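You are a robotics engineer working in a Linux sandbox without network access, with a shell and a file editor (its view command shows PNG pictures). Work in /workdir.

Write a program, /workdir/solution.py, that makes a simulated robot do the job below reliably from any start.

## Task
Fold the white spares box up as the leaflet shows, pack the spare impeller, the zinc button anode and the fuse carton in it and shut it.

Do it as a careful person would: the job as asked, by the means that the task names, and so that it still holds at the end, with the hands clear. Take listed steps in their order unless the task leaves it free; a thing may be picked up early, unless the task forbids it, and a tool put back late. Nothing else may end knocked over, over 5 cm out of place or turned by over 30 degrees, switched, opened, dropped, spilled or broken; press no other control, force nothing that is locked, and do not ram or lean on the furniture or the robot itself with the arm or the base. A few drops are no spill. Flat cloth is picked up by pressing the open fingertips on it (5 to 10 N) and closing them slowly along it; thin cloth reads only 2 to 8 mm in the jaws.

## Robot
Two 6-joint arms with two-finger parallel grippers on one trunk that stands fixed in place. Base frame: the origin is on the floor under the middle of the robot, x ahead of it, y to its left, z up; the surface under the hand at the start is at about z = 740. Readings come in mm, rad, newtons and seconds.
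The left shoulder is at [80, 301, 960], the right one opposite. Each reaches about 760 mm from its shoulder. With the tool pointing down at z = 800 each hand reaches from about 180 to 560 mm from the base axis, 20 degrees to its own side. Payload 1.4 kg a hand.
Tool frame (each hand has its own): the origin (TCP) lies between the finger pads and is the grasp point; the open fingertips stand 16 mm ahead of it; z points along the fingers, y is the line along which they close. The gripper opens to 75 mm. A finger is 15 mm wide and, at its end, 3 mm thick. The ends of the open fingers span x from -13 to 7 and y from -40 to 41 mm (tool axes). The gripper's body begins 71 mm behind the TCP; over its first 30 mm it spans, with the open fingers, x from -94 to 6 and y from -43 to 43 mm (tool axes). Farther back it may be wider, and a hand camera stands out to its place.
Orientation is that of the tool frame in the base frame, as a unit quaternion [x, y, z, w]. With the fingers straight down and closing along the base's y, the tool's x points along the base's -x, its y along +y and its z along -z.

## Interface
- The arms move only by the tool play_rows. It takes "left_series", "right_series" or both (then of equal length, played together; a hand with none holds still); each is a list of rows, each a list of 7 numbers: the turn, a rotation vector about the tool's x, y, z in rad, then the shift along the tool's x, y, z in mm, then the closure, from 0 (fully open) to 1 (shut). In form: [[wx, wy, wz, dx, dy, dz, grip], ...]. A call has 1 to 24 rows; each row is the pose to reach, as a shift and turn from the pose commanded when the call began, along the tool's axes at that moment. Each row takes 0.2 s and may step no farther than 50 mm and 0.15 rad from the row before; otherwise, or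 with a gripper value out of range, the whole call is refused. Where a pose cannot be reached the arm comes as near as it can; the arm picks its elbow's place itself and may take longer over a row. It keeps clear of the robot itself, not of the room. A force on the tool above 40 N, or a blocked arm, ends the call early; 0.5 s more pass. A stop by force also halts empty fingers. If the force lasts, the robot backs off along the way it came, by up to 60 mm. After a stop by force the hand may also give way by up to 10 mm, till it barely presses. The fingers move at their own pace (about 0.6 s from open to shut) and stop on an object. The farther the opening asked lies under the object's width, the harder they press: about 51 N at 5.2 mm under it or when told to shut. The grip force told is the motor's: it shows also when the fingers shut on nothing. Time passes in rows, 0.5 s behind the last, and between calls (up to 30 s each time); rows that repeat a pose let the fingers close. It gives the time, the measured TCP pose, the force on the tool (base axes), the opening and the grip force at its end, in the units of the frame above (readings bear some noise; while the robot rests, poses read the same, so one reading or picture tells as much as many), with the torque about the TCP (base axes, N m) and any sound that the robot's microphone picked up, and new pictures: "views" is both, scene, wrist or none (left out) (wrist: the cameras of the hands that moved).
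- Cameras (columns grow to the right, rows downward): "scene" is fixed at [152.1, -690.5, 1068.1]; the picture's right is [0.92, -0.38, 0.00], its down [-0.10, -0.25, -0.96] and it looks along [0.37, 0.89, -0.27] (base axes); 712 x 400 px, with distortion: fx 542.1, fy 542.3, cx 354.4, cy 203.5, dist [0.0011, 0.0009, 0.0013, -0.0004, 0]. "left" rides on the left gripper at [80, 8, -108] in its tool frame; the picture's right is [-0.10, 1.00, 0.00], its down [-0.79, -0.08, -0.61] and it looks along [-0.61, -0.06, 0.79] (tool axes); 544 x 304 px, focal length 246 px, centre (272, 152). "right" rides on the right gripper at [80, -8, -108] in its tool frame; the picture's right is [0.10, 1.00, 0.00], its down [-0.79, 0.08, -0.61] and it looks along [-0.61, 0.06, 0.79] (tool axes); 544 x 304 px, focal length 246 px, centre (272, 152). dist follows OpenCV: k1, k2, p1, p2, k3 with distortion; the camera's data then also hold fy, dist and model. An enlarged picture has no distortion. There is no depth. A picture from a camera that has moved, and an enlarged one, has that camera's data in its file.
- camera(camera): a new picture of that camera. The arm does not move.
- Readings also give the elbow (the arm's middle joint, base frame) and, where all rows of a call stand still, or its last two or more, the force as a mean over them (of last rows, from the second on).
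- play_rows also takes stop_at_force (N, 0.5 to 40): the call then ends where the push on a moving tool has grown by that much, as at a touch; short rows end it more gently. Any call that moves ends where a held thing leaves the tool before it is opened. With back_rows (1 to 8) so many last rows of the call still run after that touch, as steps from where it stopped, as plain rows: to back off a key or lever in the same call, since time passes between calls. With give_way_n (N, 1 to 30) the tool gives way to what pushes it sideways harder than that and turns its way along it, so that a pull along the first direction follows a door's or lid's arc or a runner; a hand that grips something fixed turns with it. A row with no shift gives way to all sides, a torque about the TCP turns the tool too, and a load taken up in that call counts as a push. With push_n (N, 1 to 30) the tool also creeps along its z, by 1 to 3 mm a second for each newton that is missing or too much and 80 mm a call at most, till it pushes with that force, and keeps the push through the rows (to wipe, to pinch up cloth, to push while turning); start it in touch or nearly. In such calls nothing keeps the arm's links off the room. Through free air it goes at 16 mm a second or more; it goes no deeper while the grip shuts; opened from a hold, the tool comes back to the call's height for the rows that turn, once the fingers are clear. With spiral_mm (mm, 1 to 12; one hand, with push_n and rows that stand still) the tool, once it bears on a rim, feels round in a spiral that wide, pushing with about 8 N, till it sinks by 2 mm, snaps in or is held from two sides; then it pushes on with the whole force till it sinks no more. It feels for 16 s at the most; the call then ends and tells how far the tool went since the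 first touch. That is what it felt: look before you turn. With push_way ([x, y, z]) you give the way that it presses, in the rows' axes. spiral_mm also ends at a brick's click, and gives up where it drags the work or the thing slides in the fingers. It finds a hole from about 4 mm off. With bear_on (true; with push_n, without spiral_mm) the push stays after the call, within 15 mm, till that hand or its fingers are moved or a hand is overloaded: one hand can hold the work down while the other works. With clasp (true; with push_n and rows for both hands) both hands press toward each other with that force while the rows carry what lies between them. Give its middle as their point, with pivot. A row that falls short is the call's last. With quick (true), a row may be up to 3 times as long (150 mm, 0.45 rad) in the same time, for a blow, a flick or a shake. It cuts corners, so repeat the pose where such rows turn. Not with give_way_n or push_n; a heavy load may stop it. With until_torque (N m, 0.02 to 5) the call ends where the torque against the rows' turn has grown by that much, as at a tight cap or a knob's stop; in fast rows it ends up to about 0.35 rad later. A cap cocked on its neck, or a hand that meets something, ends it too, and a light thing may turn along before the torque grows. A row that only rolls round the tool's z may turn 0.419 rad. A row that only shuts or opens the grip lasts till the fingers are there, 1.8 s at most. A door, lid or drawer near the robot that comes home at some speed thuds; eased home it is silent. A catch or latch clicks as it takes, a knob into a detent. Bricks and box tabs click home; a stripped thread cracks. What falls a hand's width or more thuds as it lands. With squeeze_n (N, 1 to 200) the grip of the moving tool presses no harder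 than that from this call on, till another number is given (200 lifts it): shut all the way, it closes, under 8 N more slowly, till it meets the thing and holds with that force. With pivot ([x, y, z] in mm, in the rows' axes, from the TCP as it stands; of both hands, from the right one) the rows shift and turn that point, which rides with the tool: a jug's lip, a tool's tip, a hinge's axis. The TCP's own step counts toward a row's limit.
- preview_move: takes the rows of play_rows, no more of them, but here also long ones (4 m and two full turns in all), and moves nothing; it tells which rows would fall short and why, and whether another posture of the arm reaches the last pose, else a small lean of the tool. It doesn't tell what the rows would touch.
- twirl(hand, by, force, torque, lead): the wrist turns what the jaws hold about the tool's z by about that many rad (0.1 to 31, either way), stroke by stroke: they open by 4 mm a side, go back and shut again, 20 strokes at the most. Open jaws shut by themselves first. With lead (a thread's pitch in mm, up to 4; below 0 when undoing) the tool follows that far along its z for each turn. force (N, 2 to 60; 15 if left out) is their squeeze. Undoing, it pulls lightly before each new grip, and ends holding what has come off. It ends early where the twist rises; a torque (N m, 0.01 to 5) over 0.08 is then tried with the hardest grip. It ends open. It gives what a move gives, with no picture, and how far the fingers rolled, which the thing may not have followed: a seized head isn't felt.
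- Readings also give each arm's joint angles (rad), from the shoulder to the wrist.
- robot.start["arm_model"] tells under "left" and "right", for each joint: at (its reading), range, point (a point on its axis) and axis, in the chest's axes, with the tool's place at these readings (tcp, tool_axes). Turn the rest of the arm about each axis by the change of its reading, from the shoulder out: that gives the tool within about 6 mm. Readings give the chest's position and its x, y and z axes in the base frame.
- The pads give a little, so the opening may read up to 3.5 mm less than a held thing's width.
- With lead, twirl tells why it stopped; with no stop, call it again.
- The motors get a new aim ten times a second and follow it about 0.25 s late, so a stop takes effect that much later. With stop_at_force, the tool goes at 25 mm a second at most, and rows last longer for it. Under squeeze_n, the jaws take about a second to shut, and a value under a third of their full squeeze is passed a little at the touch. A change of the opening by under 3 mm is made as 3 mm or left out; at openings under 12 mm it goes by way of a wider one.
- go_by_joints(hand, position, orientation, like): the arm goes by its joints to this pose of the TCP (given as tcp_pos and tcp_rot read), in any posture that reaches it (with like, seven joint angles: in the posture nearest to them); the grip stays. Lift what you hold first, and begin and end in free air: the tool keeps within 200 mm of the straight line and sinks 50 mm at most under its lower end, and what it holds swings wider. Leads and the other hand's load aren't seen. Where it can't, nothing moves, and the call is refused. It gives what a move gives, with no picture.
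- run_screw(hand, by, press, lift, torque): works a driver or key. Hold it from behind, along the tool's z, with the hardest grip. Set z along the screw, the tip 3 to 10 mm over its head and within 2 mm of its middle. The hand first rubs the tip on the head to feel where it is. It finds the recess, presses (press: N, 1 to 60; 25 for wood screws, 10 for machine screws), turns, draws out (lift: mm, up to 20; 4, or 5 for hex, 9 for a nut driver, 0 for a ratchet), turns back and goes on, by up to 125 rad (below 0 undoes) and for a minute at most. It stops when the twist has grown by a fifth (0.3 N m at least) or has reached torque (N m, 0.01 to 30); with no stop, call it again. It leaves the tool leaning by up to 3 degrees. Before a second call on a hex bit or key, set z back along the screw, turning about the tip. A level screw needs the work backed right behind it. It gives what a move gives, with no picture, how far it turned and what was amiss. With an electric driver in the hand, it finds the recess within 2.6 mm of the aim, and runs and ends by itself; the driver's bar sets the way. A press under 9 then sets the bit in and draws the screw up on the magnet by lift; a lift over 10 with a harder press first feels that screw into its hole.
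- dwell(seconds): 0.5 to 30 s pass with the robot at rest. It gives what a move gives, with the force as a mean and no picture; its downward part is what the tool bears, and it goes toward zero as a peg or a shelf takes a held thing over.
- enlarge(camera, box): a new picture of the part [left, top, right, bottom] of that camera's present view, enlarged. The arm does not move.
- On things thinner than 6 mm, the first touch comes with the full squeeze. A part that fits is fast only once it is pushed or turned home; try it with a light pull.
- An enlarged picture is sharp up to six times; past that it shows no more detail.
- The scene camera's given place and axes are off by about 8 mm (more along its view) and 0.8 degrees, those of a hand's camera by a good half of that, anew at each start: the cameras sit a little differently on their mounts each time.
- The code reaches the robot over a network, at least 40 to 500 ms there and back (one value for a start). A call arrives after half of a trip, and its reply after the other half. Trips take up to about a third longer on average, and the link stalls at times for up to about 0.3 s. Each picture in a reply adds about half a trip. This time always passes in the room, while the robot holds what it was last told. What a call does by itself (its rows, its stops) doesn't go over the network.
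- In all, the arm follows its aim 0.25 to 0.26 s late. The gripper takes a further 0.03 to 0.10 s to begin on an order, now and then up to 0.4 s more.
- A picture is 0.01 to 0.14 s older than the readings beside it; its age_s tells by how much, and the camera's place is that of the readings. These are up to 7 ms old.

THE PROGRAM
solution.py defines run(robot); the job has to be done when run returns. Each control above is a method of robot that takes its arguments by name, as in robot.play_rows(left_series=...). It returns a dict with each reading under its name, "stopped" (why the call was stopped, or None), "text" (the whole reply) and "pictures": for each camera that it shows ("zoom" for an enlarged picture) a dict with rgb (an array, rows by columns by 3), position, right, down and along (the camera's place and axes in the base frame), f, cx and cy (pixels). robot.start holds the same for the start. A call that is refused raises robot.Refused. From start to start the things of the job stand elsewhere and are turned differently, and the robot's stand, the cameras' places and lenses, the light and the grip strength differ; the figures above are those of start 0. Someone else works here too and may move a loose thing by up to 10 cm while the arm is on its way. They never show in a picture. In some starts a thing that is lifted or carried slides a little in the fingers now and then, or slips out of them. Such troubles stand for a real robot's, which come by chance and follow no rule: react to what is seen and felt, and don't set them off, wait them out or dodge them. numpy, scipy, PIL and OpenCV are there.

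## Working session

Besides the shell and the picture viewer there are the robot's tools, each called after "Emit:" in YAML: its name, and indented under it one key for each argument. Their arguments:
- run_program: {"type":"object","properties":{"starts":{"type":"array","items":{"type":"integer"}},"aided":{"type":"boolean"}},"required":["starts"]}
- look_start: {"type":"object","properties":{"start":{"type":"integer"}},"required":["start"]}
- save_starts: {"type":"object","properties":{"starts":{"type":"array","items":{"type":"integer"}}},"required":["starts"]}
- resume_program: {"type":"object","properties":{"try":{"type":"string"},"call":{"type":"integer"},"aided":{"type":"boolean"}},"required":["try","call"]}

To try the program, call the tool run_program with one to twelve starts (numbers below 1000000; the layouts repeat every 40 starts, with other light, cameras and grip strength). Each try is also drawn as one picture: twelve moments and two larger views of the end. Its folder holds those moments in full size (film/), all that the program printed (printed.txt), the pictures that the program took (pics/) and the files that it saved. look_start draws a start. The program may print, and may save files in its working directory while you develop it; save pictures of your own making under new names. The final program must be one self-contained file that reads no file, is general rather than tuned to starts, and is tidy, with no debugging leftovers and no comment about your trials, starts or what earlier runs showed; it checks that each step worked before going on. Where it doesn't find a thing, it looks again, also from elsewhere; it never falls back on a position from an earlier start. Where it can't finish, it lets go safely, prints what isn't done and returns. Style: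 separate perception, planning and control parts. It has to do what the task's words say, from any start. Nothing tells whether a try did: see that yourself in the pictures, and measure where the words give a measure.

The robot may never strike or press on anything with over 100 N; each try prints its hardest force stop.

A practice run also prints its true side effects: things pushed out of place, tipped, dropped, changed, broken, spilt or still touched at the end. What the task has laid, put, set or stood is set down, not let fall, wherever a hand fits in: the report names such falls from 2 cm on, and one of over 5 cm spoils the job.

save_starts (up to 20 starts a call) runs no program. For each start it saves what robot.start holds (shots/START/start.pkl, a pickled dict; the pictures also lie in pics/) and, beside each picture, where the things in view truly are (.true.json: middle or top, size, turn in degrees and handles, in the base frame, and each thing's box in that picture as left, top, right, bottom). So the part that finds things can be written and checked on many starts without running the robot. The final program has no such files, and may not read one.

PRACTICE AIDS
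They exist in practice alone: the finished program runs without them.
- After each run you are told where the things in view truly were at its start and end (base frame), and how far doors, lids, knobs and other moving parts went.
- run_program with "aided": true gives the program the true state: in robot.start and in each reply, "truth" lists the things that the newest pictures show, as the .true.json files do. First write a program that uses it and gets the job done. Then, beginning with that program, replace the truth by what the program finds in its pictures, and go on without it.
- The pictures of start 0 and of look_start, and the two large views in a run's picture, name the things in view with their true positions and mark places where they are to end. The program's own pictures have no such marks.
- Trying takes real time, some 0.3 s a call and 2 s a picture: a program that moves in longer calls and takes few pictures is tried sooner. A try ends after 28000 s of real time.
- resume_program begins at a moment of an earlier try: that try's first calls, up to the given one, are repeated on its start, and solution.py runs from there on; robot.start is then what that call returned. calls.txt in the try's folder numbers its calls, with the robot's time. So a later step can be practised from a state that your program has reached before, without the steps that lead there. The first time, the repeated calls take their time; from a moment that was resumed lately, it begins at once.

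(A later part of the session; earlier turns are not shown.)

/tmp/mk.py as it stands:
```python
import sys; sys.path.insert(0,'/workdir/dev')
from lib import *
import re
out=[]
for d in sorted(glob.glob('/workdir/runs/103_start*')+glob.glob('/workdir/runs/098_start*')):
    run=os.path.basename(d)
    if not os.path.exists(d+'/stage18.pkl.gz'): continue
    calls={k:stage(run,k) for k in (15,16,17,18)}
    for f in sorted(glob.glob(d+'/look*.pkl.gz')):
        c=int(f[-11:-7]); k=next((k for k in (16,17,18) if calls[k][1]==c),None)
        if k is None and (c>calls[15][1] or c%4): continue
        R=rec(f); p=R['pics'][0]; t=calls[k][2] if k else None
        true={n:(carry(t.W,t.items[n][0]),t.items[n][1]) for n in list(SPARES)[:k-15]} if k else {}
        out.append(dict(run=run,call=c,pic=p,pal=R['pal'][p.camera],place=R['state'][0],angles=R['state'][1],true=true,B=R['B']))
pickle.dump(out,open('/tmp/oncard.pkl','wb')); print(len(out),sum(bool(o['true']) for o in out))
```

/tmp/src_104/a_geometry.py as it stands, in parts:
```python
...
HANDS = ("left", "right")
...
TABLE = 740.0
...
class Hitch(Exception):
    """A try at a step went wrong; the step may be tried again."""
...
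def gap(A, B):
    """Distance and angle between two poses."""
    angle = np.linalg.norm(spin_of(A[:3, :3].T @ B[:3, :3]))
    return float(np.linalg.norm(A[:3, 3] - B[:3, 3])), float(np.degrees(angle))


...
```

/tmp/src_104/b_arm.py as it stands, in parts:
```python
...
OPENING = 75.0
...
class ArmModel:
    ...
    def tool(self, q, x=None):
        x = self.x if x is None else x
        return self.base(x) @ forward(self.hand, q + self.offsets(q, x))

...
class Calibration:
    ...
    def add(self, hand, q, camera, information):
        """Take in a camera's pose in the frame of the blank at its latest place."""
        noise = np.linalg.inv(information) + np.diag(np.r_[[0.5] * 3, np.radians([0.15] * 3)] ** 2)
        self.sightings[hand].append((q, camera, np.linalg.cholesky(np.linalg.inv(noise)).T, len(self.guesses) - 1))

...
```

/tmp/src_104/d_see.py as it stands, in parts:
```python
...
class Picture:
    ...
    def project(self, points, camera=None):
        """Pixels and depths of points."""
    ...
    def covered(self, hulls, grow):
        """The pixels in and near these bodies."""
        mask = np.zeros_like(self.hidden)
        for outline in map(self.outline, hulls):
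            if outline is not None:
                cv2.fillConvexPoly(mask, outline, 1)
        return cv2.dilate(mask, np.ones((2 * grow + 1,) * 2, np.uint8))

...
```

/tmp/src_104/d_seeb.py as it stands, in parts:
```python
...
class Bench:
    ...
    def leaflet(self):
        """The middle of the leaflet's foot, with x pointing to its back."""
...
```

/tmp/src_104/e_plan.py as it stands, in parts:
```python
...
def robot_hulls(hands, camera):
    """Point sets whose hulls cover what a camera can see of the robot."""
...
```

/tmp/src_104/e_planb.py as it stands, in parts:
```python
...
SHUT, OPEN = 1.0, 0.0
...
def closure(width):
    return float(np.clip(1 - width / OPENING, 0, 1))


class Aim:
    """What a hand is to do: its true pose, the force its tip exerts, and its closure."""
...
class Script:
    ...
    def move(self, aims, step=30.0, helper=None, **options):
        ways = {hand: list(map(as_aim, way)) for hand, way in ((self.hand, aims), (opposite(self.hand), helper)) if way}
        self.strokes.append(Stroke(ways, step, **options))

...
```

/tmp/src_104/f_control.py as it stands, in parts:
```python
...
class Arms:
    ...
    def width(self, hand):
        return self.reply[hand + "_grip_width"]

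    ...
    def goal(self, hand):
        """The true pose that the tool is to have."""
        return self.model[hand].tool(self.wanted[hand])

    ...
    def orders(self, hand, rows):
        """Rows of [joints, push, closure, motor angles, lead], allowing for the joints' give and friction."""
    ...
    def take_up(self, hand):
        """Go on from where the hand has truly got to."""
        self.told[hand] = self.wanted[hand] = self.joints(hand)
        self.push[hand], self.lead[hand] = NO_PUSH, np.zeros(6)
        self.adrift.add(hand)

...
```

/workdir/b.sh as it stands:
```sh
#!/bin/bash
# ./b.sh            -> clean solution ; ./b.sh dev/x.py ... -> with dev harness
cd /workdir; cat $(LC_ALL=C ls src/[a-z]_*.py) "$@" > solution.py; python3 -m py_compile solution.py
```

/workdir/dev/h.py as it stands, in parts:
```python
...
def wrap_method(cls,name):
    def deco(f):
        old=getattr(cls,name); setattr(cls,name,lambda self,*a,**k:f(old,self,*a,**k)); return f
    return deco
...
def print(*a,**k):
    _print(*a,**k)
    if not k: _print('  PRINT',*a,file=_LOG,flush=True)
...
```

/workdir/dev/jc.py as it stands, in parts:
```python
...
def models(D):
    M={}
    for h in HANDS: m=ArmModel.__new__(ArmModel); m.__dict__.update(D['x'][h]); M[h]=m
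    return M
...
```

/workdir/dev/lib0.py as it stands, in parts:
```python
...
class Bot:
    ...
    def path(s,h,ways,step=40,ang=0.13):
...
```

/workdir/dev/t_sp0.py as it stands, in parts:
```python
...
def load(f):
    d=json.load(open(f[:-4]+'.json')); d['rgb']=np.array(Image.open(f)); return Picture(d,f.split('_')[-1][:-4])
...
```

```bash
cd /workdir && cat src/c_box.py | sed -n 1,165p; cat dev/lib.py
```

```text
# =============================================================================
# Model of the box
# =============================================================================

# The box frame has its origin on the table under the middle of the floor; y points to the lid.
CARD = 3.0
HALF_X, HALF_Y, WALL = 96.5, 76.5, 53.0
EAR_HINGE, EAR = 73.2, 59.5
WING_HINGE = 92.1
LID, WALL_TOP, INNER = 143.1, 6.7, 51.7


def symmetric(half):
    return half + [(-x, y) for x, y in half[::-1]]


def mirrored(outline, sx, sy=1):
    outline = [(sx * x, sy * y) for x, y in outline]
    return outline if sx * sy > 0 else outline[::-1]


def make_panels():
    """name: (parent, point of the crease, its axis, outline anticlockwise), all in the flat blank."""
    panels = {
        "floor": (None, None, None, symmetric([(96.5, -76.5), (96.5, 76.5)])),
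        "front": ("floor", (0, -76.5), -X, symmetric([(97.8, -129.5), (97.8, -84), (96.5, -76.5)])),
        "top": ("front", (0, -129.5), -X, symmetric([(93.2, -136.2), (93.5, -129.5)])),
        "inner": ("top", (0, -136.2), -X, symmetric([(36, -188), (37.5, -191), (68.5, -191), (70, -188),
                                                    (90.5, -188), (93.2, -136.2)])),
        "back": ("floor", (0, 76.5), X, symmetric([(96.5, 76.5), (96.5, 129.6)])),
        "lid": ("back", (0, 129.6), X, symmetric([(92.3, 129.6), (92.3, 272.7)])),
        "flap": ("lid", (0, 272.7), X, symmetric([(87.2, 272.7), (75.2, 316.7)])),
    }
    side = [(96.5, -73.2), (149.3, -73.2), (149.3, 73.2), (96.5, 73.2)]
    ear = [(100, 73.2), (147.5, 73.2), (147.5, 113.2), (137.5, 133), (100, 133)]
    wing = [(92.1, 136), (99, 137.3), (110, 144), (119, 153), (128, 167), (136.7, 185), (136.7, 248), (92.1, 265.6)]
    for s, sign in ((1, "+"), (-1, "-")):
        panels["side" + sign] = ("floor", (s * HALF_X, 0), -s * Y, mirrored(side, s))
        panels["front ear" + sign] = ("side" + sign, (0, -EAR_HINGE), -X, mirrored(ear, s, -1))
        panels["back ear" + sign] = ("side" + sign, (0, EAR_HINGE), X, mirrored(ear, s))
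        panels["wing" + sign] = ("lid", (s * WING_HINGE, 0), -s * Y, mirrored(wing, s))
    return panels


PANELS = make_panels()
CREASES = list(PANELS)[1:]


def panel_poses(place, angles):
    """For each panel, the motion that takes it from the flat blank to where it is."""
    poses = {"floor": place}
    for name, (parent, point, axis, _) in PANELS.items():
        if parent:
            poses[name] = poses[parent] @ about((*point, CARD / 2), turn(axis, angles.get(name, 0.0)))
    return poses


def box_hulls(place, angles):
    return [carry(P, [(*corner, z) for corner in PANELS[name][3] for z in (0, CARD)])
            for name, P in panel_poses(place, angles).items()]


def hull_planes(outline):
    hull = cv2.convexHull(np.array(outline, np.float32))[:, 0].astype(float)
    along = np.roll(hull, -1, 0) - hull
    normal = np.column_stack([along[:, 1], -along[:, 0]]) / np.linalg.norm(along, axis=1)[:, None]
    return normal, (hull * normal).sum(1)


PANEL_PLANES = {name: hull_planes(panel[3]) for name, panel in PANELS.items()}


def beside(name, points):
    """How far points of the flat blank lie outside a panel."""
    normal, offset = PANEL_PLANES[name]
    return (points[..., :2] @ normal.T - offset).max(-1)


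def panel_distance(name, place, points):
    p = (points - place[:3, 3]) @ place[:3, :3]
    out, over = beside(name, p), np.abs(p[:, 2] - CARD / 2) - CARD / 2
    return np.hypot(np.maximum(out, 0), np.maximum(over, 0)) + np.minimum(np.maximum(out, over), 0)


def edge_samples(outline, step):
    """Points along an outline, and the outward normals there."""
    points, normals = [], []
    for a, b in zip(np.array(outline, float), np.roll(np.array(outline, float), -1, 0)):
        length = np.linalg.norm(b - a)
        if length > 10:
            d = (b - a) / length
            for t in np.linspace(3, length - 3, max(2, int((length - 6) / step) + 1)):
                points.append([*(a + t * d), 0])
                normals.append([d[1], -d[0], 0])
    return np.array(points), np.array(normals)


def on_blank(points, margin=0.0):
    return np.any([beside(name, points) < margin for name in PANELS], 0)


def make_blank_rim():
    points, normals = map(np.vstack, zip(*(edge_samples(panel[3], 4.0) for panel in PANELS.values())))
    free = ~on_blank(points + 4.5 * normals) & ~on_blank(points + 8 * normals)
    return points[free] + CARD * Z, normals[free]


def make_edges():
    """Short pieces of the panels' edge faces, and the two slots: (panel, four corners, normal, whether it is cut)."""
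    pieces = [(0, [(s * x, y, CARD) for x, y in ((36.5, -72), (69.5, -72), (69.5, -67.7), (36.5, -67.7))], Z, True) for s in (1, -1)]
    for k, panel in enumerate(PANELS.values()):
        outline = np.array([(*corner, 0) for corner in panel[3]])
        for a, b in zip(outline, np.roll(outline, -1, 0)):
            stops, normal = np.linspace(a, b, 2 + int(np.linalg.norm(b - a) / 13)), np.cross(unit(b - a), Z)
            pieces += [(k, [p, q, q + CARD * Z, p + CARD * Z], normal, not on_blank((p + q) / 2 + normal)) for p, q in zip(stops, stops[1:])]
    return Edges(*map(np.array, zip(*pieces)))


Edges = collections.namedtuple("Edges", "panel corners normal cut")
BLANK_RIM, EDGES = make_blank_rim(), make_edges()


# =============================================================================
# Models of the other things
# =============================================================================

LEAFLET_SIZE, LEAFLET_LEAN = (420.0, 297.0), 30.0


def leaflet_distance(stand, points):
    """Distance from the wedge that the leaflet and its prop fill."""
    x, y, z = carry(inverse(stand), points).T
    width, length = LEAFLET_SIZE
    return np.max([z * sind(LEAFLET_LEAN) - x * cosd(LEAFLET_LEAN), np.abs(y) - width / 2 - 10,
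                   z - length * cosd(LEAFLET_LEAN)], 0)


def leaflet_hull(stand):
    width, length = LEAFLET_SIZE
    sheet = box_surface((-8, -width / 2 - 10, 0), (0, width / 2 + 10, length + 10), 30) @ turn(Y, LEAFLET_LEAN).T
    return carry(stand, np.vstack([sheet, sheet * (1.2, 1, 0)]))


class Table:
    """The table's top: a rectangle with these limits along axes that are turned by yaw."""

    DEPTH, WIDTH = 640.0, 1300.0

    def __init__(self, yaw, near, right):
        self.place, self.low, self.high = on_table(0, 0, yaw), np.array([near, right]), np.array([near + self.DEPTH, right + self.WIDTH])
        self.hull = carry(self.place, box_surface((*self.low, -1), (*self.high, 0), 40))

    def inset(self, points):
        return -box_distance(carry(inverse(self.place), points)[..., :2], self.low, self.high)


def drum(foot, top, height):
    return np.array([(r * cosd(a), r * sind(a), z) for r, z in ((foot, 0), (top, height)) for a in range(0, 360, 15)])


# hull: standing on the origin; width: what the jaws read on it; slot: its place (u, v) in the box.
Spare = collections.namedtuple("Spare", "hull colour radius width squeeze slot")
SPARES = {"impeller": Spare(drum(24, 24, 22), "dark", 26, 49, 20, (-38, 24)),
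          "anode": Spare(drum(23, 19, 20) + 2 * Z, "grey", 24, 47, 40, (40, 24)),
          "carton": Spare(box_surface((-37.5, -22.5, 0), (37.5, 22.5, 20), 80), "yellow", 44, 45, 14, (0, -31))}
import sys,pickle,json,glob,os,numpy as np,cv2
_G={'__name__':'sol'}; exec(compile(''.join(open(f).read() for f in sorted(glob.glob('/workdir/src/[a-z]_*.py'))),'src','exec'),_G); globals().update({k:v for k,v in _G.items() if not k.startswith('__')})
np.set_printoptions(precision=2,suppress=True,linewidth=200)
def start(s): return pickle.load(open(f'/workdir/shots/{s}/start.pkl','rb'))
def things(s):
    T={}
    for f in glob.glob(f'/workdir/shots/{s}/pics/*.true.json'):
        for t in json.load(open(f))['things']: T[t['name'].replace('white spares box','').strip()]=t
    return T
def loadpic(f):
    c=json.load(open(f.replace('.png','.json'))); c['rgb']=cv2.imread(f)[:,:,::-1]; return Picture(c,os.path.basename(f)[4:-4])
import types as _t,gzip
_m=_t.ModuleType('sol'); _m.__dict__.update(_G); sys.modules['sol']=_m
class Truth: pass
_m.Truth=Truth
for _k,_v in list(_G.items()):
    if isinstance(_v,type) and not _v.__module__.startswith(('scipy','numpy')): _v.__module__='sol'
def stage(run,k): return pickle.load(gzip.open(f'/workdir/runs/{run}/stage{k:02d}.pkl.gz'))
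def rec(f): return pickle.load(gzip.open(f))
def fixpal(pals,place):
    for pal in pals.values():
        if not hasattr(pal,'patch'):
            patch = place[:3, 3] + [(x, y, 0) for x in range(-450, 451, 12) for y in range(-450, 451, 12) if np.hypot(x, y) < 450]
            pal.patch = patch[(patch - place[:3, 3]) @ unit(place[:3, 3] * SIDEWAYS) > -60]
_rec=rec
def rec(f):
    R=_rec(f); fixpal(R['pal'],R['place']); return R
```

```bash
cd /workdir && sed -n 1,100p src/d_see.py
```

```text
# =============================================================================
# Perception
# =============================================================================

SEEN_TIPS = np.array([[6.0, -39.2, 15.0], [6.0, 39.2, 15.0]])


class Picture:
    """A picture and the pose of its camera (x right, y down, z along the view)."""

    def __init__(self, data, camera):
        self.camera, self.rgb = camera, np.ascontiguousarray(data["rgb"][..., :3])
        rot = Rotation.from_matrix(np.column_stack([data["right"], data["down"], data["along"]]))
        self.pose = pose(rot.as_matrix(), data["position"])
        self.focal = np.array([data["f"], data.get("fy", data["f"])], float)
        self.centre = np.array([data["cx"], data["cy"]], float)
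        self.dist = np.array(data.get("dist", np.zeros(5)), float)
        self.size = np.array(self.rgb.shape[1::-1])
        self.joints = self.classes = None
        # Masks: where the robot is, and where for any reason the table cannot show.
        self.hidden = self.blind = np.zeros(self.rgb.shape[:2], np.uint8)

    def project(self, points, camera=None):
        """Pixels and depths of points."""
        camera = self.pose if camera is None else camera
        d = (np.asarray(points, float) - camera[:3, 3]) @ camera[:3, :3]
        u = d[..., :2] / np.maximum(d[..., 2:], 1.0)
        if self.dist.any():
            k1, k2, p1, p2 = self.dist[:4]
            x, y = u[..., 0], u[..., 1]
            r = np.minimum(x * x + y * y, 2.0)
            k = 1 + k1 * r + k2 * r * r
            u = np.stack([x * k + 2 * p1 * x * y + p2 * (r + 2 * x * x),
                          y * k + p1 * (r + 2 * y * y) + 2 * p2 * x * y], -1)
        return u * self.focal + self.centre, d[..., 2]

    def shows(self, points, border=3):
        u, depth = self.project(points)
        return (depth > 20) & (u > border).all(-1) & (u < self.size - 1 - border).all(-1)

    def outline(self, points):
        """The outline in the picture of the convex body with these points, as far as it is before the camera."""
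        u, depth = self.project(points)
        u = np.clip(u[depth > 15], -3000, 3000)
        return cv2.convexHull(u.astype(np.int32)) if len(u) > 2 else None

    def covered(self, hulls, grow):
        """The pixels in and near these bodies."""
        mask = np.zeros_like(self.hidden)
        for outline in map(self.outline, hulls):
            if outline is not None:
                cv2.fillConvexPoly(mask, outline, 1)
        return cv2.dilate(mask, np.ones((2 * grow + 1,) * 2, np.uint8))

    def clear(self, points):
        """Which of the points are in the picture and not behind the robot."""
        return self.shows(points) & (sample(self.hidden, self.project(points)[0]) == 0)

    def share_shown(self, hull):
        """How much of a body is not behind the robot; none of it counts if it reaches out of the picture."""
        return 1 - self.hidden[self.covered([hull], 1) > 0].mean() if self.shows(hull).all() else 0.0

    def shows_table(self, points):
        """Which of these points of the table are near the camera and have enough table in view around them for a spare to show."""
        around = points[:, None] + drum(40, 40, 0)[:24:3]
        plain = self.shows(around) & (sample(self.blind, self.project(around)[0]) == 0)
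        return plain.all(1) & (np.linalg.norm(points - self.pose[:3, 3], axis=1) < 430)


def sample(image, pixels):
    pixels = np.asarray(pixels, np.float32)
    flat = pixels.reshape(-1, pixels.shape[-2], 2)
    out = cv2.remap(image, flat[..., 0], flat[..., 1], cv2.INTER_LINEAR, borderMode=cv2.BORDER_REPLICATE)
    return out.reshape(pixels.shape[:-1] + image.shape[2:])


def balanced(rgb):
    """The picture without its colour cast: what is brightest in it is taken to be white."""
    level = rgb.min(-1)
    white = np.median(rgb[level >= np.percentile(level, 98)], 0) + 1.0
    return rgb * (white.mean() / white).astype(np.float32)


def brownness(rgb):
    g = cv2.GaussianBlur(balanced(rgb), (0, 0), 1)
    return (g[..., 0] - g[..., 2]) / (g.sum(-1) + 30)


def whiteness(rgb):
    g = balanced(rgb)
    return 1.5 * g[..., 2] - 0.5 * g[..., 0]


def image_normals(picture, points, tangents, outward, camera=None):
    u = picture.project(points, camera)[0]
    t = picture.project(points + tangents, camera)[0] - u
    n = np.column_stack([t[:, 1], -t[:, 0]]) / (np.linalg.norm(t, axis=1)[:, None] + 1e-9)
    return u, n * np.sign(((picture.project(points + outward, camera)[0] - u) * n).sum(1))[:, None]
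```

```bash
cd /workdir && cat > /tmp/v.py <<'EOF'
import sys; sys.path.insert(0,'/workdir/dev')
from lib import *
D=pickle.load(open('/tmp/oncard.pkl','rb')); ims=[]
for o in [o for o in D if len(o['true'])==3][:12]:
    p=o['pic']; im=p.rgb.copy()
    for n,v in o['true'].items():
        u=p.project(np.array([v[0]]))[0][0]; cv2.circle(im,tuple(u.astype(int)),3,(255,0,0),-1)
    print(o['run'],{n:(v[0]-o['place'][:3,3]).round() for n,v in o['true'].items()},o['place'][2,3],TABLE)
    ims.append(im)
cv2.imwrite('tmp.png',np.vstack([np.hstack(ims[i:i+3]) for i in range(0,12,3)])[:,:,::-1])
EOF
python3 /tmp/v.py
```

```text
098_start291 {'impeller': array([-42.,  26.,  14.]), 'anode': array([35., 30., 13.]), 'carton': array([  8., -32.,  13.])} 740.0 740.0
098_start293 {'impeller': array([-42.,  33.,  14.]), 'anode': array([36., 29., 13.]), 'carton': array([  5., -35.,  13.])} 740.0 740.0
098_start305 {'impeller': array([-48.,  31.,  14.]), 'anode': array([32., 31., 13.]), 'carton': array([  3., -34.,  13.])} 740.0 740.0
098_start307 {'impeller': array([-40.,  20.,  14.]), 'anode': array([32., 32., 13.]), 'carton': array([  7., -31.,  13.])} 740.0 740.0
098_start308 {'impeller': array([-47.,  27.,  14.]), 'anode': array([28., 33., 13.]), 'carton': array([  2., -32.,  13.])} 740.0 740.0
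098_start310 {'impeller': array([-41.,  24.,  14.]), 'anode': array([35., 31., 13.]), 'carton': array([ -4., -38.,  13.])} 740.0 740.0
098_start311 {'impeller': array([-45.,  26.,  14.]), 'anode': array([34., 37., 13.]), 'carton': array([  1., -35.,  13.])} 740.0 740.0
098_start312 {'impeller': array([-48.,  27.,  14.]), 'anode': array([32., 32., 13.]), 'carton': array([  3., -35.,  13.])} 740.0 740.0
098_start315 {'impeller': array([-46.,  24.,  14.]), 'anode': array([33., 30., 13.]), 'carton': array([  7., -37.,  13.])} 740.0 740.0
098_start316 {'impeller': array([-44., -12.,  14.]), 'anode': array([ 35., -24.,  13.]), 'carton': array([ 7., 31., 13.])} 740.0 740.0
098_start317 {'impeller': array([-42.,  22.,  14.]), 'anode': array([37., 31., 13.]), 'carton': array([  5., -34.,  13.])} 740.0 740.0
103_start400 {'impeller': array([-45.,  10.,  14.]), 'anode': array([34., 21., 13.]), 'carton': array([  7., -35.,  13.])} 740.0 740.0
```

View /workdir/tmp.png

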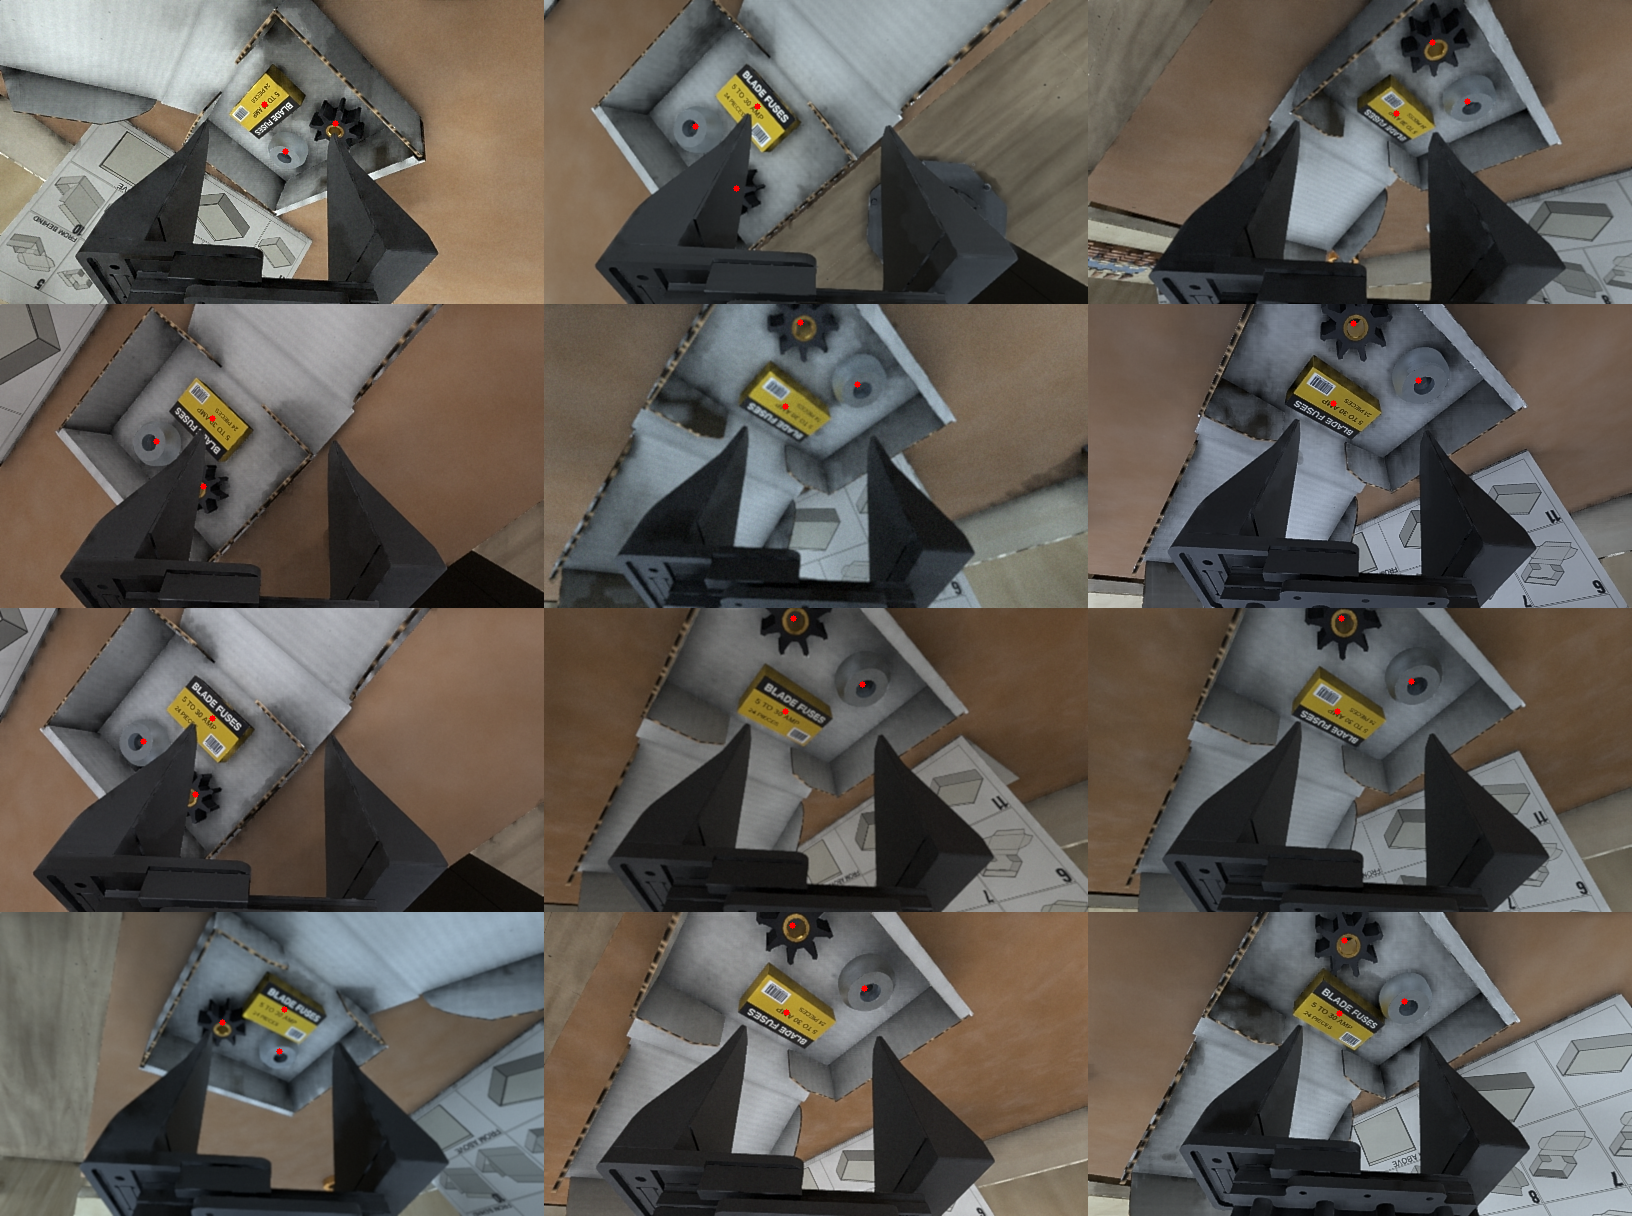

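```bash
cd /workdir && grep -n "def situate" -A14 src/f_control.py && python3 - <<'EOF'
s=open('/tmp/mk.py').read()
s=s.replace("        out.append(","        m=calls[15][0].models[p.camera]; p.hidden=p.covered(robot_hulls({p.camera:(m.tool(p.joints),OPENING)},p.camera),4)\n        out.append(")
open('/tmp/mk.py','w').write(s)
EOF
python3 /tmp/mk.py && python3 /tmp/oc.py
```

```text
199:    def situate(self, picture):
200-        """Give a picture the true pose of its camera, as well as that is known now."""
201-        if picture.camera == "scene":
202-            picture.pose = picture.pose if self.scene_pose is None else self.scene_pose
203-        else:
204-            model = self.model[picture.camera]
205-            picture.pose = model.tool(picture.joints) @ model.camera_mount()
206-
207-
234 69
impeller hits 48 scores [0.77 0.95 1.21 1.25 1.31] err [ 7.  11.5 11.9] present but missed 21
   low (0.77, 9.9, '098_start312', 479, {'hole': 0.56, 'con': 0.57, 'rough': 0.61, 'grey': 0.5, 'dark': 0.65, 'dark2': 0.0, 'yel': 0.03, 'neu': 0.75})
   low (0.84, 9.9, '098_start315', 481, {'hole': 0.45, 'con': 0.75, 'rough': 0.64, 'grey': 0.39, 'dark': 0.69, 'dark2': 0.0, 'yel': 0.02, 'neu': 0.74})
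   false (1.32, 12.1, '098_start315', 458, {'hole': -0.36, 'con': 1.78, 'rough': 0.72, 'grey': 0.0, 'dark': 1.0, 'dark2': 0.04, 'yel': 0.01, 'neu': 0.75})
   false (1.3, 12.3, '098_start317', 512, {'hole': -0.58, 'con': 1.63, 'rough': 0.71, 'grey': 0.0, 'dark': 1.0, 'dark2': 0.02, 'yel': 0.04, 'neu': 0.71})
   false (1.29, 13.9, '098_start310', 405, {'hole': -0.4, 'con': 1.65, 'rough': 0.84, 'grey': 0.0, 'dark': 1.0, 'dark2': 0.04, 'yel': 0.04, 'neu': 0.74})
   false (1.27, 14.1, '103_start400', 481, {'hole': 0.01, 'con': 1.69, 'rough': 0.8, 'grey': 0.0, 'dark': 1.0, 'dark2': 0.07, 'yel': 0.06, 'neu': 0.79})
anode hits 37 scores [0.06 0.48 0.59 0.72 1.2 ] err [2.8  5.84 7.3 ] present but missed 9
   low (0.06, 6.0, '103_start434', 475, {'hole': 0.63, 'con': -0.12, 'rough': 0.22, 'grey': 0.98, 'dark': 0.08, 'dark2': 0.01, 'yel': -0.0, 'neu': 0.98})
   low (0.22, 5.7, '103_start429', 602, {'hole': 0.58, 'con': 0.06, 'rough': 0.21, 'grey': 0.96, 'dark': 0.23, 'dark2': 0.0, 'yel': -0.0, 'neu': 1.0})
   false (1.09, 999.0, '103_start429', 248, {'hole': 1.68, 'con': 0.55, 'rough': 0.4, 'grey': 0.04, 'dark': 1.0, 'dark2': 0.61, 'yel': 0.0, 'neu': 1.0})
   false (1.05, 123.3, '103_start429', 558, {'hole': 1.48, 'con': 0.2, 'rough': 0.22, 'grey': 0.33, 'dark': 0.93, 'dark2': 0.21, 'yel': -0.0, 'neu': 0.8})
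   false (0.96, 999.0, '103_start400', 248, {'hole': 1.4, 'con': 0.06, 'rough': 0.24, 'grey': 0.98, 'dark': 0.06, 'dark2': 0.01, 'yel': 0.0, 'neu': 0.97})
   false (0.93, 47.8, '098_start291', 452, {'hole': 1.24, 'con': 0.35, 'rough': 0.25, 'grey': 0.69, 'dark': 0.39, 'dark2': 0.05, 'yel': 0.0, 'neu': 1.0})
carton hits 12 scores [1.19 1.37 1.43 1.55 1.79] err [10.   11.67 11.9 ] present but missed 11
   low (1.19, 10.7, '098_start311', 469, {'hole': 0.17, 'con': 0.39, 'rough': 0.42, 'grey': 0.22, 'dark': 0.44, 'dark2': 0.05, 'yel': 0.48, 'neu': 0.44})
   low (1.37, 8.8, '103_start434', 475, {'hole': -0.04, 'con': -0.22, 'rough': 0.25, 'grey': 0.09, 'dark': 0.03, 'dark2': 0.1, 'yel': 0.55, 'neu': 0.06})
   false (1.82, 18.4, '103_start439', 523, {'hole': -0.05, 'con': -0.22, 'rough': 0.38, 'grey': 0.27, 'dark': 0.43, 'dark2': 0.26, 'yel': 0.73, 'neu': 0.31})
   false (1.78, 12.0, '098_start310', 460, {'hole': -0.06, 'con': 0.04, 'rough': 0.22, 'grey': -0.0, 'dark': 0.18, 'dark2': 0.17, 'yel': 0.71, 'neu': 0.0})
   false (1.78, 13.5, '103_start424', 500, {'hole': -0.04, 'con': -0.09, 'rough': 0.17, 'grey': 0.0, 'dark': 0.14, 'dark2': 0.19, 'yel': 0.71, 'neu': 0.0})
   false (1.73, 12.5, '098_start317', 554, {'hole': -0.07, 'con': 0.07, 'rough': 0.19, 'grey': 0.0, 'dark': 0.06, 'dark2': 0.07, 'yel': 0.69, 'neu': 0.0})
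```

```bash
cd /workdir && grep -l -i "slip\|left the\|not in the jaws" runs/*/log.txt runs/*/printed.txt 2>/dev/null | sed 's/\/[a-z.]*$//' | sort -u | tr '\n' ' '; echo; for d in $(grep -l -i "slip" runs/09[0-9]*/log.txt runs/10*/log.txt runs/08*/log.txt); do echo == $d; grep -i -B2 -A5 "slip" $d | grep -v "script\|look\|felt\|TEXT.*OOR" | cut -c1-170 | head -9; done | head -120
```

```text
runs/026_start35 runs/027_start35 runs/030_start35 runs/052_start35 runs/058_start35 runs/063_start21 runs/063_start3 runs/066_start48 runs/066_start49 runs/066_start54 runs/066_start61 runs/073_start101 runs/073_start102 runs/073_start108 runs/073_start109 runs/073_start88 runs/073_start89 runs/073_start96 runs/075_start96 runs/076_start109 runs/077_start120 runs/077_start122 runs/077_start124 runs/077_start125 runs/077_start126 runs/077_start130 runs/077_start131 runs/077_start132 runs/077_start133 runs/077_start139 runs/077_start140 runs/086_start143 runs/086_start144 runs/086_start145 runs/086_start146 runs/086_start147 runs/086_start150 runs/086_start151 runs/086_start152 runs/086_start153 runs/086_start157 runs/088_start143 runs/090_start161 runs/090_start163 runs/090_start172 runs/090_start178 runs/090_start180 runs/090_start183 runs/090_start194 runs/090_start198 runs/090_start199 runs/092_start207 runs/092_start208 runs/092_start209 runs/092_start214 runs/092_start215 runs/092_start216 runs/092_start217 runs/092_start221 runs/092_start233 runs/092_start239 runs/097_start241 runs/097_start242 runs/097_start244 runs/097_start245 runs/097_start246 runs/097_start250 runs/097_start259 runs/097_start263 runs/097_start264 runs/097_start266 runs/097_start269 runs/098_start291 runs/098_start293 runs/098_start305 runs/098_start307 runs/098_start308 runs/098_start310 runs/098_start311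 runs/098_start312 runs/098_start315 runs/098_start316 runs/098_start317 runs/100_start323 runs/100_start327 runs/100_start328 runs/100_start329 runs/100_start332 runs/100_start334 runs/100_start335 runs/100_start338 runs/100_start349 runs/100_start354 runs/103_start400 runs/103_start407 runs/103_start409 runs/103_start416 runs/103_start417 runs/103_start421 runs/103_start424 runs/103_start429 runs/103_start433 runs/103_start434 runs/103_start439 runs/104_start1012 
```

```bash
cd /workdir && cat src/f_control.py
```

```text
# =============================================================================
# Control
# =============================================================================

DRAG = np.radians([0.2, 0.45, 0.35, 0.3, 0.3, 0.3])  # how far friction leaves each joint behind
FIRM = 30.0  # N, as the motors read it


class Arms:
    """Moves the hands to true poses, and keeps track of what the motors were told."""

    def __init__(self, robot):
        self.robot, self.reply = robot, robot.start
        self.model = {h: ArmModel(h, robot.start) for h in HANDS}
        self.told = {h: self.joints(h) for h in HANDS}
        self.wanted = {h: self.joints(h) for h in HANDS}
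        self.push = {h: NO_PUSH for h in HANDS}
        self.grip = {h: closure(self.width(h)) for h in HANDS}
        self.trim = {h: np.zeros(6) for h in HANDS}
        self.lead = {h: np.zeros(6) for h in HANDS}
        self.scene_pose, self.clicks, self.adrift, self.carried = None, 0, set(), None

    def joints(self, hand):
        return joints_read(hand, self.reply)

    def width(self, hand):
        return self.reply[hand + "_grip_width"]

    def at(self, hand):
        """The true pose of the tool."""
        return self.model[hand].tool(self.joints(hand))

    def goal(self, hand):
        """The true pose that the tool is to have."""
        return self.model[hand].tool(self.wanted[hand])

    def hands(self):
        return {hand: (self.at(hand), self.width(hand)) for hand in HANDS}

    def orders(self, hand, rows):
        """Rows of [joints, push, closure, motor angles, lead], allowing for the joints' give and friction."""
        lead, before = self.lead[hand], self.wanted[hand]
        out = [(before, self.push[hand], self.grip[hand], self.told[hand], lead)]
        for q, push, grip in rows:
            lead, before = np.clip(lead + 4 * (q - before), -DRAG, DRAG), q
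            give = tip_jacobian(hand, q).T @ push / STIFFNESS if push.any() else 0.0
            out.append((q, push, grip, np.clip(q + self.trim[hand] + lead + give, JOINT_LOW + 0.004, JOINT_HIGH - 0.004), lead))
        return out

    def in_steps(self, series):
        """The orders for the hands, with rows put in wherever a step would be too long."""
        length = max(map(len, series.values()))
        orders = {h: self.orders(h, rows + rows[-1:] * (length - len(rows))) for h, rows in series.items()}
        out = {h: [] for h in orders}
        for i in range(length):
            for count in range(1, 200):
                parts = {h: [[a + (b - a) * k / count for a, b in zip(*rows[i:i + 2])] for k in range(count + 1)]
                         for h, rows in orders.items()}
                poses = [[forward(h, row[3]) for row in part] for h, part in parts.items()]
                if all(d < 40 and a < 7 for way in poses for d, a in map(gap, way, way[1:])):
                    break
            for hand, part in parts.items():
                out[hand] += [(*row[:2], orders[hand][i + 1][2], *row[3:]) for row in part[1:]]
        return out

    def send(self, orders, options):
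        """Play the rows of one call; returns how many of them were played."""
        arguments = {}
        for hand, rows in orders.items():
            back = inverse(forward(hand, self.told[hand]))
            steps = [(back @ forward(hand, row[3]), row[2]) for row in rows]
            arguments[hand + "_series"] = [[*map(float, spin_of(D[:3, :3])), *map(float, D[:3, 3]), float(grip)] for D, grip in steps]
        self.reply = self.robot.play_rows(**arguments, **options)
        text = self.reply["text"]
        self.clicks += sum(line.count("click") for line in text.split("\n") if line.startswith("heard"))
        short = {hand: (float(far), np.degrees(float(angle))) for hand, far, angle in
                 re.findall(r"(\w+) hand out of reach.*?short by ([\d.]+) mm and ([\d.]+) rad", text)}
        done = min([len(rows), *map(int, re.findall(r"(?:stopped in |\()row (\d+)", text))])
        for hand, rows in orders.items():
            told = ([self.told[hand]] + [row[3] for row in rows])[max(done - 1, 0)]
            self.wanted[hand], self.push[hand], self.grip[hand], self.told[hand], self.lead[hand] = rows[max(done - 1, 0)]
            if hand in short:
                step = np.array(gap(forward(hand, told), forward(hand, self.told[hand])))
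                missing = min(1.0, np.dot(short[hand], (1, 4)) / (step @ (1, 4) + 1e-6)) * (self.told[hand] - told)
                self.told[hand], self.wanted[hand] = self.told[hand] - missing, self.wanted[hand] - missing
                self.adrift.add(hand)
        if any(far > 8 or angle > 4 for far, angle in short.values()) and not self.reply["stopped"]:
            raise Hitch(f"the {' and '.join(short)} arm cannot get there")
        return done

    def take_up(self, hand):
        """Go on from where the hand has truly got to."""
        self.told[hand] = self.wanted[hand] = self.joints(hand)
        self.push[hand], self.lead[hand] = NO_PUSH, np.zeros(6)
        self.adrift.add(hand)

    def anchor(self, hand):
        """Name the pose of a hand in free air afresh, after the robot has changed it by itself."""
        T = forward(hand, self.told[hand])
        try:
            self.reply = self.robot.go_by_joints(hand=hand, position=T[:3, 3].tolist(), like=list(self.reply[hand + "_joint angles"]),
                                                 orientation=Rotation.from_matrix(T[:3, :3]).as_quat().tolist())
            self.adrift.discard(hand)
        except self.robot.Refused:
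            pass

    def play(self, series, **options):
        """Play {hand: [(joints, push, closure)]}."""
        orders = self.in_steps(series)
        length = len(next(iter(orders.values())))
        size = -(-length // -(-length // 24))
        done = self.send({h: rows[:size] for h, rows in orders.items()}, options)
        if self.reply["stopped"]:
            self.after_stop(self.reply["stopped"], series)
            done = min(done, length - 1)
        if done < length:
            self.play({h: [row[:3] for row in rows[done:]] for h, rows in orders.items()}, **options)

    def after_stop(self, reason, moving):
        """A stop slackens both arms. If it was harmless, let the hand that holds the work press again, if need be less."""
        holders = {h: (self.wanted[h], self.push[h] * (0.85 if f"({h} hand)" in reason else 1), self.grip[h])
                   for h in HANDS if h not in moving and self.push[h].any()}
        for hand in HANDS:
            self.take_up(hand)
        let_card_go = "left the tool" in reason and not self.carried
        if not let_card_go and not any(f"({h} hand)" in reason and -push[2] > 11 for h, (_, push, _) in holders.items()):
            raise Hitch(reason)
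        for hand, hold in holders.items():
            self.press_again(hand, *hold)

    def press_again(self, hand, q, push, grip):
        try:
            self.play({hand: [(q, s * push, grip) for s in (0, 0.3, 0.6, 0.85, 1, 1)]})
        except Hitch:
            if np.linalg.norm(push) < 14:
                raise
            self.press_again(hand, q, 0.85 * push, grip)

    def line(self, hand, aims, step):
        """Rows along straight lines through the aims (plain poses mean no push)."""
        here, push, grip, rows = self.goal(hand), self.push[hand], self.grip[hand], []
        for aim in map(as_aim, aims):
            grip = grip if aim.grip is None else aim.grip
            distance, angle = gap(here, aim.T)
            change = np.linalg.norm(aim.push - push)
            count = int(max(1, np.ceil(distance / step + change / 3), np.ceil(angle / min(6.0, 2 + step / 2) + change / 3)))
            for s in np.arange(1, count + 1) / count:
                rows.append((self.model[hand].joints_for(blend(here, aim.T, s))[0], push + s * (aim.push - push), grip))
            here, push = aim.T, aim.push
        return rows

    def move(self, ways, step=30.0, **options):
        self.play({h: self.line(h, w, step) for h, w in ways.items()}, **options)

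    def swing(self, hand, route, grip, still=3):
        """Go through a list of joint angles, straight in the joints, and come to rest."""
        self.play({hand: [(q, NO_PUSH, grip) for q in route + route[-1:] * still]})
        if hand in self.adrift:
            self.anchor(hand)

    def ease(self, hand):
        """Lessen a lasting push, if it reads near the force at which the robot stops."""
        over = np.linalg.norm(self.reply[hand + "_wrist_force"]) - FIRM
        if over > 1 and self.push[hand].any():
            self.play({hand: [(self.wanted[hand], self.push[hand] * max(0.5, 1 - over / FIRM), self.grip[hand])] * 2})

    def wait(self, seconds):
        self.reply = self.robot.dwell(seconds=seconds)

    def settle(self, *hands, within=1.0, tries=3):
        """Trim the orders until the tools in free air truly are where they should be; a straight arm does not answer to that."""
        for _ in range(tries):
            off = [h for h in hands if gap(self.at(h), self.goal(h))[0] > within and not stretched(self.wanted[h])]
            if not off:
                return
            for hand in off:
                self.trim[hand] = np.clip(self.trim[hand] + 0.9 * (self.wanted[hand] - self.joints(hand)), -0.03, 0.03)
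            self.play({h: [(self.wanted[h], self.push[h], self.grip[h])] * 2 for h in off})

    def catch_up(self, hands, along):
        """Push harder along these axes while the work holds the hands back."""
        for _ in range(4):
            lags = {hand: (self.goal(hand) - self.at(hand))[:3, 3] * along for hand in hands}
            if max(map(np.linalg.norm, lags.values())) < 2.5:
                return
            self.move({hand: [Aim(self.goal(hand), self.push[hand] + np.clip(0.2 * lag, -2, 2))] * 3 for hand, lag in lags.items()})

    def picture(self, camera):
        """A new picture, with the robot itself masked."""
        picture = Picture(self.robot.camera(camera=camera)["pictures"][camera], camera)
        if camera != "scene":
            picture.joints = solve_arm(camera, picture.pose @ inverse(self.model[camera].mount))[0]
        self.situate(picture)
        picture.hidden = picture.covered(robot_hulls(self.hands(), camera), 4)
        return picture

    def situate(self, picture):
        """Give a picture the true pose of its camera, as well as that is known now."""
        if picture.camera == "scene":
            picture.pose = picture.pose if self.scene_pose is None else self.scene_pose
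        else:
            model = self.model[picture.camera]
            picture.pose = model.tool(picture.joints) @ model.camera_mount()
```

```bash
cd /workdir && for d in $(grep -l "PRINT A try failed.*\(left the tool\|not in the jaws\)" runs/0[6-9]*/log.txt runs/10*/log.txt); do awk -v d=$d '/^STAGE/{st=$2} /^  grasp/{g=$0} /PRINT A try failed.*(left the tool|not in the jaws)/{n=1; printf "%s st%s |%s | ", substr(d,6,13),st,substr(g,8,90)} n&&/^  spares.*\(/{print substr($0,10,70); n=0} END{if(n)print "none"}' $d; done | cut -c1-220
```

```text
073_start88/l st17 | anode 436 ('left', '(393,513,-147.4)', 41, '->', '(434,-145,84.3)', 46.8) | 453 l anode(536,350,0.0) err[ 6.  -1.1]
086_start153/ st17 | impeller 408 ('left', '(341,498,-144.6)', 0, '->', '(358,149,96.4)', 48.4) | 435 l anode(680,472,0.0) err[-7.9  1.3]
086_start153/ st17 | impeller 408 ('left', '(341,498,-144.6)', 0, '->', '(358,149,96.4)', 48.4) | 446 l anode(701,480,0.0) err[-7.9  1.9]
088_start143/ st18 | anode 492 ('left', '(506,400,-167.2)', 0, '->', '(452,156,96.5)', 46.9) | 519 r carton(512,-405,53.2) err[ 2.  -3.3]
088_start143/ st18 | anode 492 ('left', '(506,400,-167.2)', 0, '->', '(452,156,96.5)', 46.9) | 532 r carton(512,-404,54.0) err[ 1.  -1.7]
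090_start161/ st18 | carton 430 ('right', '(297,-497,139.5)', 10, '->', '(403,90,-173.2)', 44.8) | 440 r carton(372,-496,145.5) err[-2.6 -2.7]
090_start180/ st1 | carton 71 ('right', '(424,-267,-171.0)', 0, '->', '(497,-399,167.2)', 44.7) | 391 l impeller(486,548,0.0) err[1.7 2.5]
090_start180/ st17 | anode 423 ('left', '(220,421,-142.7)', 28, '->', '(301,481,-143.1)', 47.3) | 432 l anode(306,481,0.0) err[-0.3  1.8]
092_start208/ st17 | anode 505 ('left', '(393,513,-147.4)', 41, '->', '(440,-143,84.1)', 47.0) | 521 l anode(501,422,0.0) err[5.9 0.6]
092_start214/ st17 | impeller 448 ('left', '(246,473,147.6)', 0, '->', '(355,167,94.7)', 47.2) | 472 l anode(498,541,0.0) err[0.2 1.4]
092_start217/ st17 | anode 425 ('left', '(314,499,167.8)', 41, '->', '(436,-144,83.4)', 46.8) | 434 l anode(450,236,0.0) err[ 4.8 -2.6]
092_start233/ st17 | anode 454 ('left', '(660,464,-164.6)', 41, '->', '(437,147,-104.0)', 46.4) | 466 l anode(648,418,0.0) err[0.2 1. ]
097_start244/ st1 | | 83 r carton(342,-314,24.8) err[ 1.8 -2.6]
097_start244/ st17 | anode 453 ('left', '(597,429,-165.9)', 20, '->', '(467,139,95.9)', 47.4) | 462 l anode(579,380,0.0) err[0.7 0.8]
097_start269/ st18 | anode 491 ('right', '(279,-536,132.7)', 0, '->', '(454,-119,-92.2)', 47.2) | 520 r carton(244,-850,12.0) err[ 187.3 -388.1]
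097_start269/ st18 | anode 491 ('right', '(279,-536,132.7)', 0, '->', '(454,-119,-92.2)', 47.2) | none
098_start312/ st1 | | 78 l anode(541,270,0.0) err[1.2 6.2]
098_start315/ st1 | carton 66 ('right', '(414,-426,141.0)', 0, '->', '(437,-499,152.2)', 44.5) | 90 l anode(403,293,0.0) err[2.5 0.7]
098_start317/ st16 | carton 64 ('right', '(447,-361,-159.0)', 0, '->', '(418,-558,144.2)', 44.6) | 489 l impeller(575,286,0.0) err[2.6 2.7] anode(620,236,0.0) err[-0.3  
100_start327/ st18 | carton 492 ('right', '(299,-500,126.0)', 20, '->', '(346,148,-173.2)', 48.2) | 503 r carton(389,-132,171.0) err[ 0.2 -2.1]
100_start327/ st18 | carton 552 ('left', '(391,-133,-162.0)', 30, '->', '(342,154,-171.5)', 50.0) | 572 r carton(389,-140,18.0) err[ 0.2 -3.6]
100_start332/ st18 | carton 411 ('right', '(531,-412,80.2)', 20, '->', '(440,92,180.0)', 44.5) | 421 r carton(508,-302,102.0) err[ 0.3 -1.9]
100_start334/ st1 | | 74 r carton(339,-200,111.0) err[-1.5 -1.8]
100_start335/ st1 | | 73 l anode(509,274,0.0) err[-1.8  2.7]
```

```bash
cd /workdir && cat > dev/slip.py <<'EOF'
TRIES=6
_DONE=set(); _RNG=[]
@wrap_method(Job,'grasp')
def _arm_fuse(old,j,name,plan):
    if not _RNG: _RNG.append(np.random.default_rng(int(abs(j.leaflet[0,3])*1000)))
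    j.arms.fuse=None; tr=old(j,name,plan); key=(name,bool(j.locked))
    if tr and _RNG[0].random()<(0.15 if key in _DONE else 1.0): j.arms.fuse=_RNG[0].uniform(0,300)
    _DONE.add(key); j.arms.box=(j.place,j.u,j.v); return tr
@wrap_method(Arms,'send')
def _slip(old,a,orders,o):
    c=a.carried
    if c and c.hand in orders and a.__dict__.get('fuse') is not None:
        rows=orders[c.hand]; prev=a.goal(c.hand)
        for i,row in enumerate(rows):
            T=a.model[c.hand].tool(row[0]); a.fuse-=gap(prev,T)[0]; prev=T
            if a.fuse<0:
                a.fuse=None; g=closure(a.width(c.hand)+7); i=min(max(i-1,0),21)
                old(a,{c.hand:rows[:i]+[(*r[:2],g,*r[3:]) for r in (rows[i:]+rows[-1:]*3)[:3]]},o)
                a.move({c.hand:[Aim(a.goal(c.hand),grip=SHUT)]*4})
                P,u,v=a.box; d=(T-P)[:3,3]
                for h in HANDS: a.take_up(h)
                raise Hitch(f'INJECTED {c.name} at {T[:2,3]} uvz {np.array([d@u,d@v,d[2]])}')
    return old(a,orders,o)
EOF
./b.sh dev/h.py dev/slip.py
```

```text
(no output)
```

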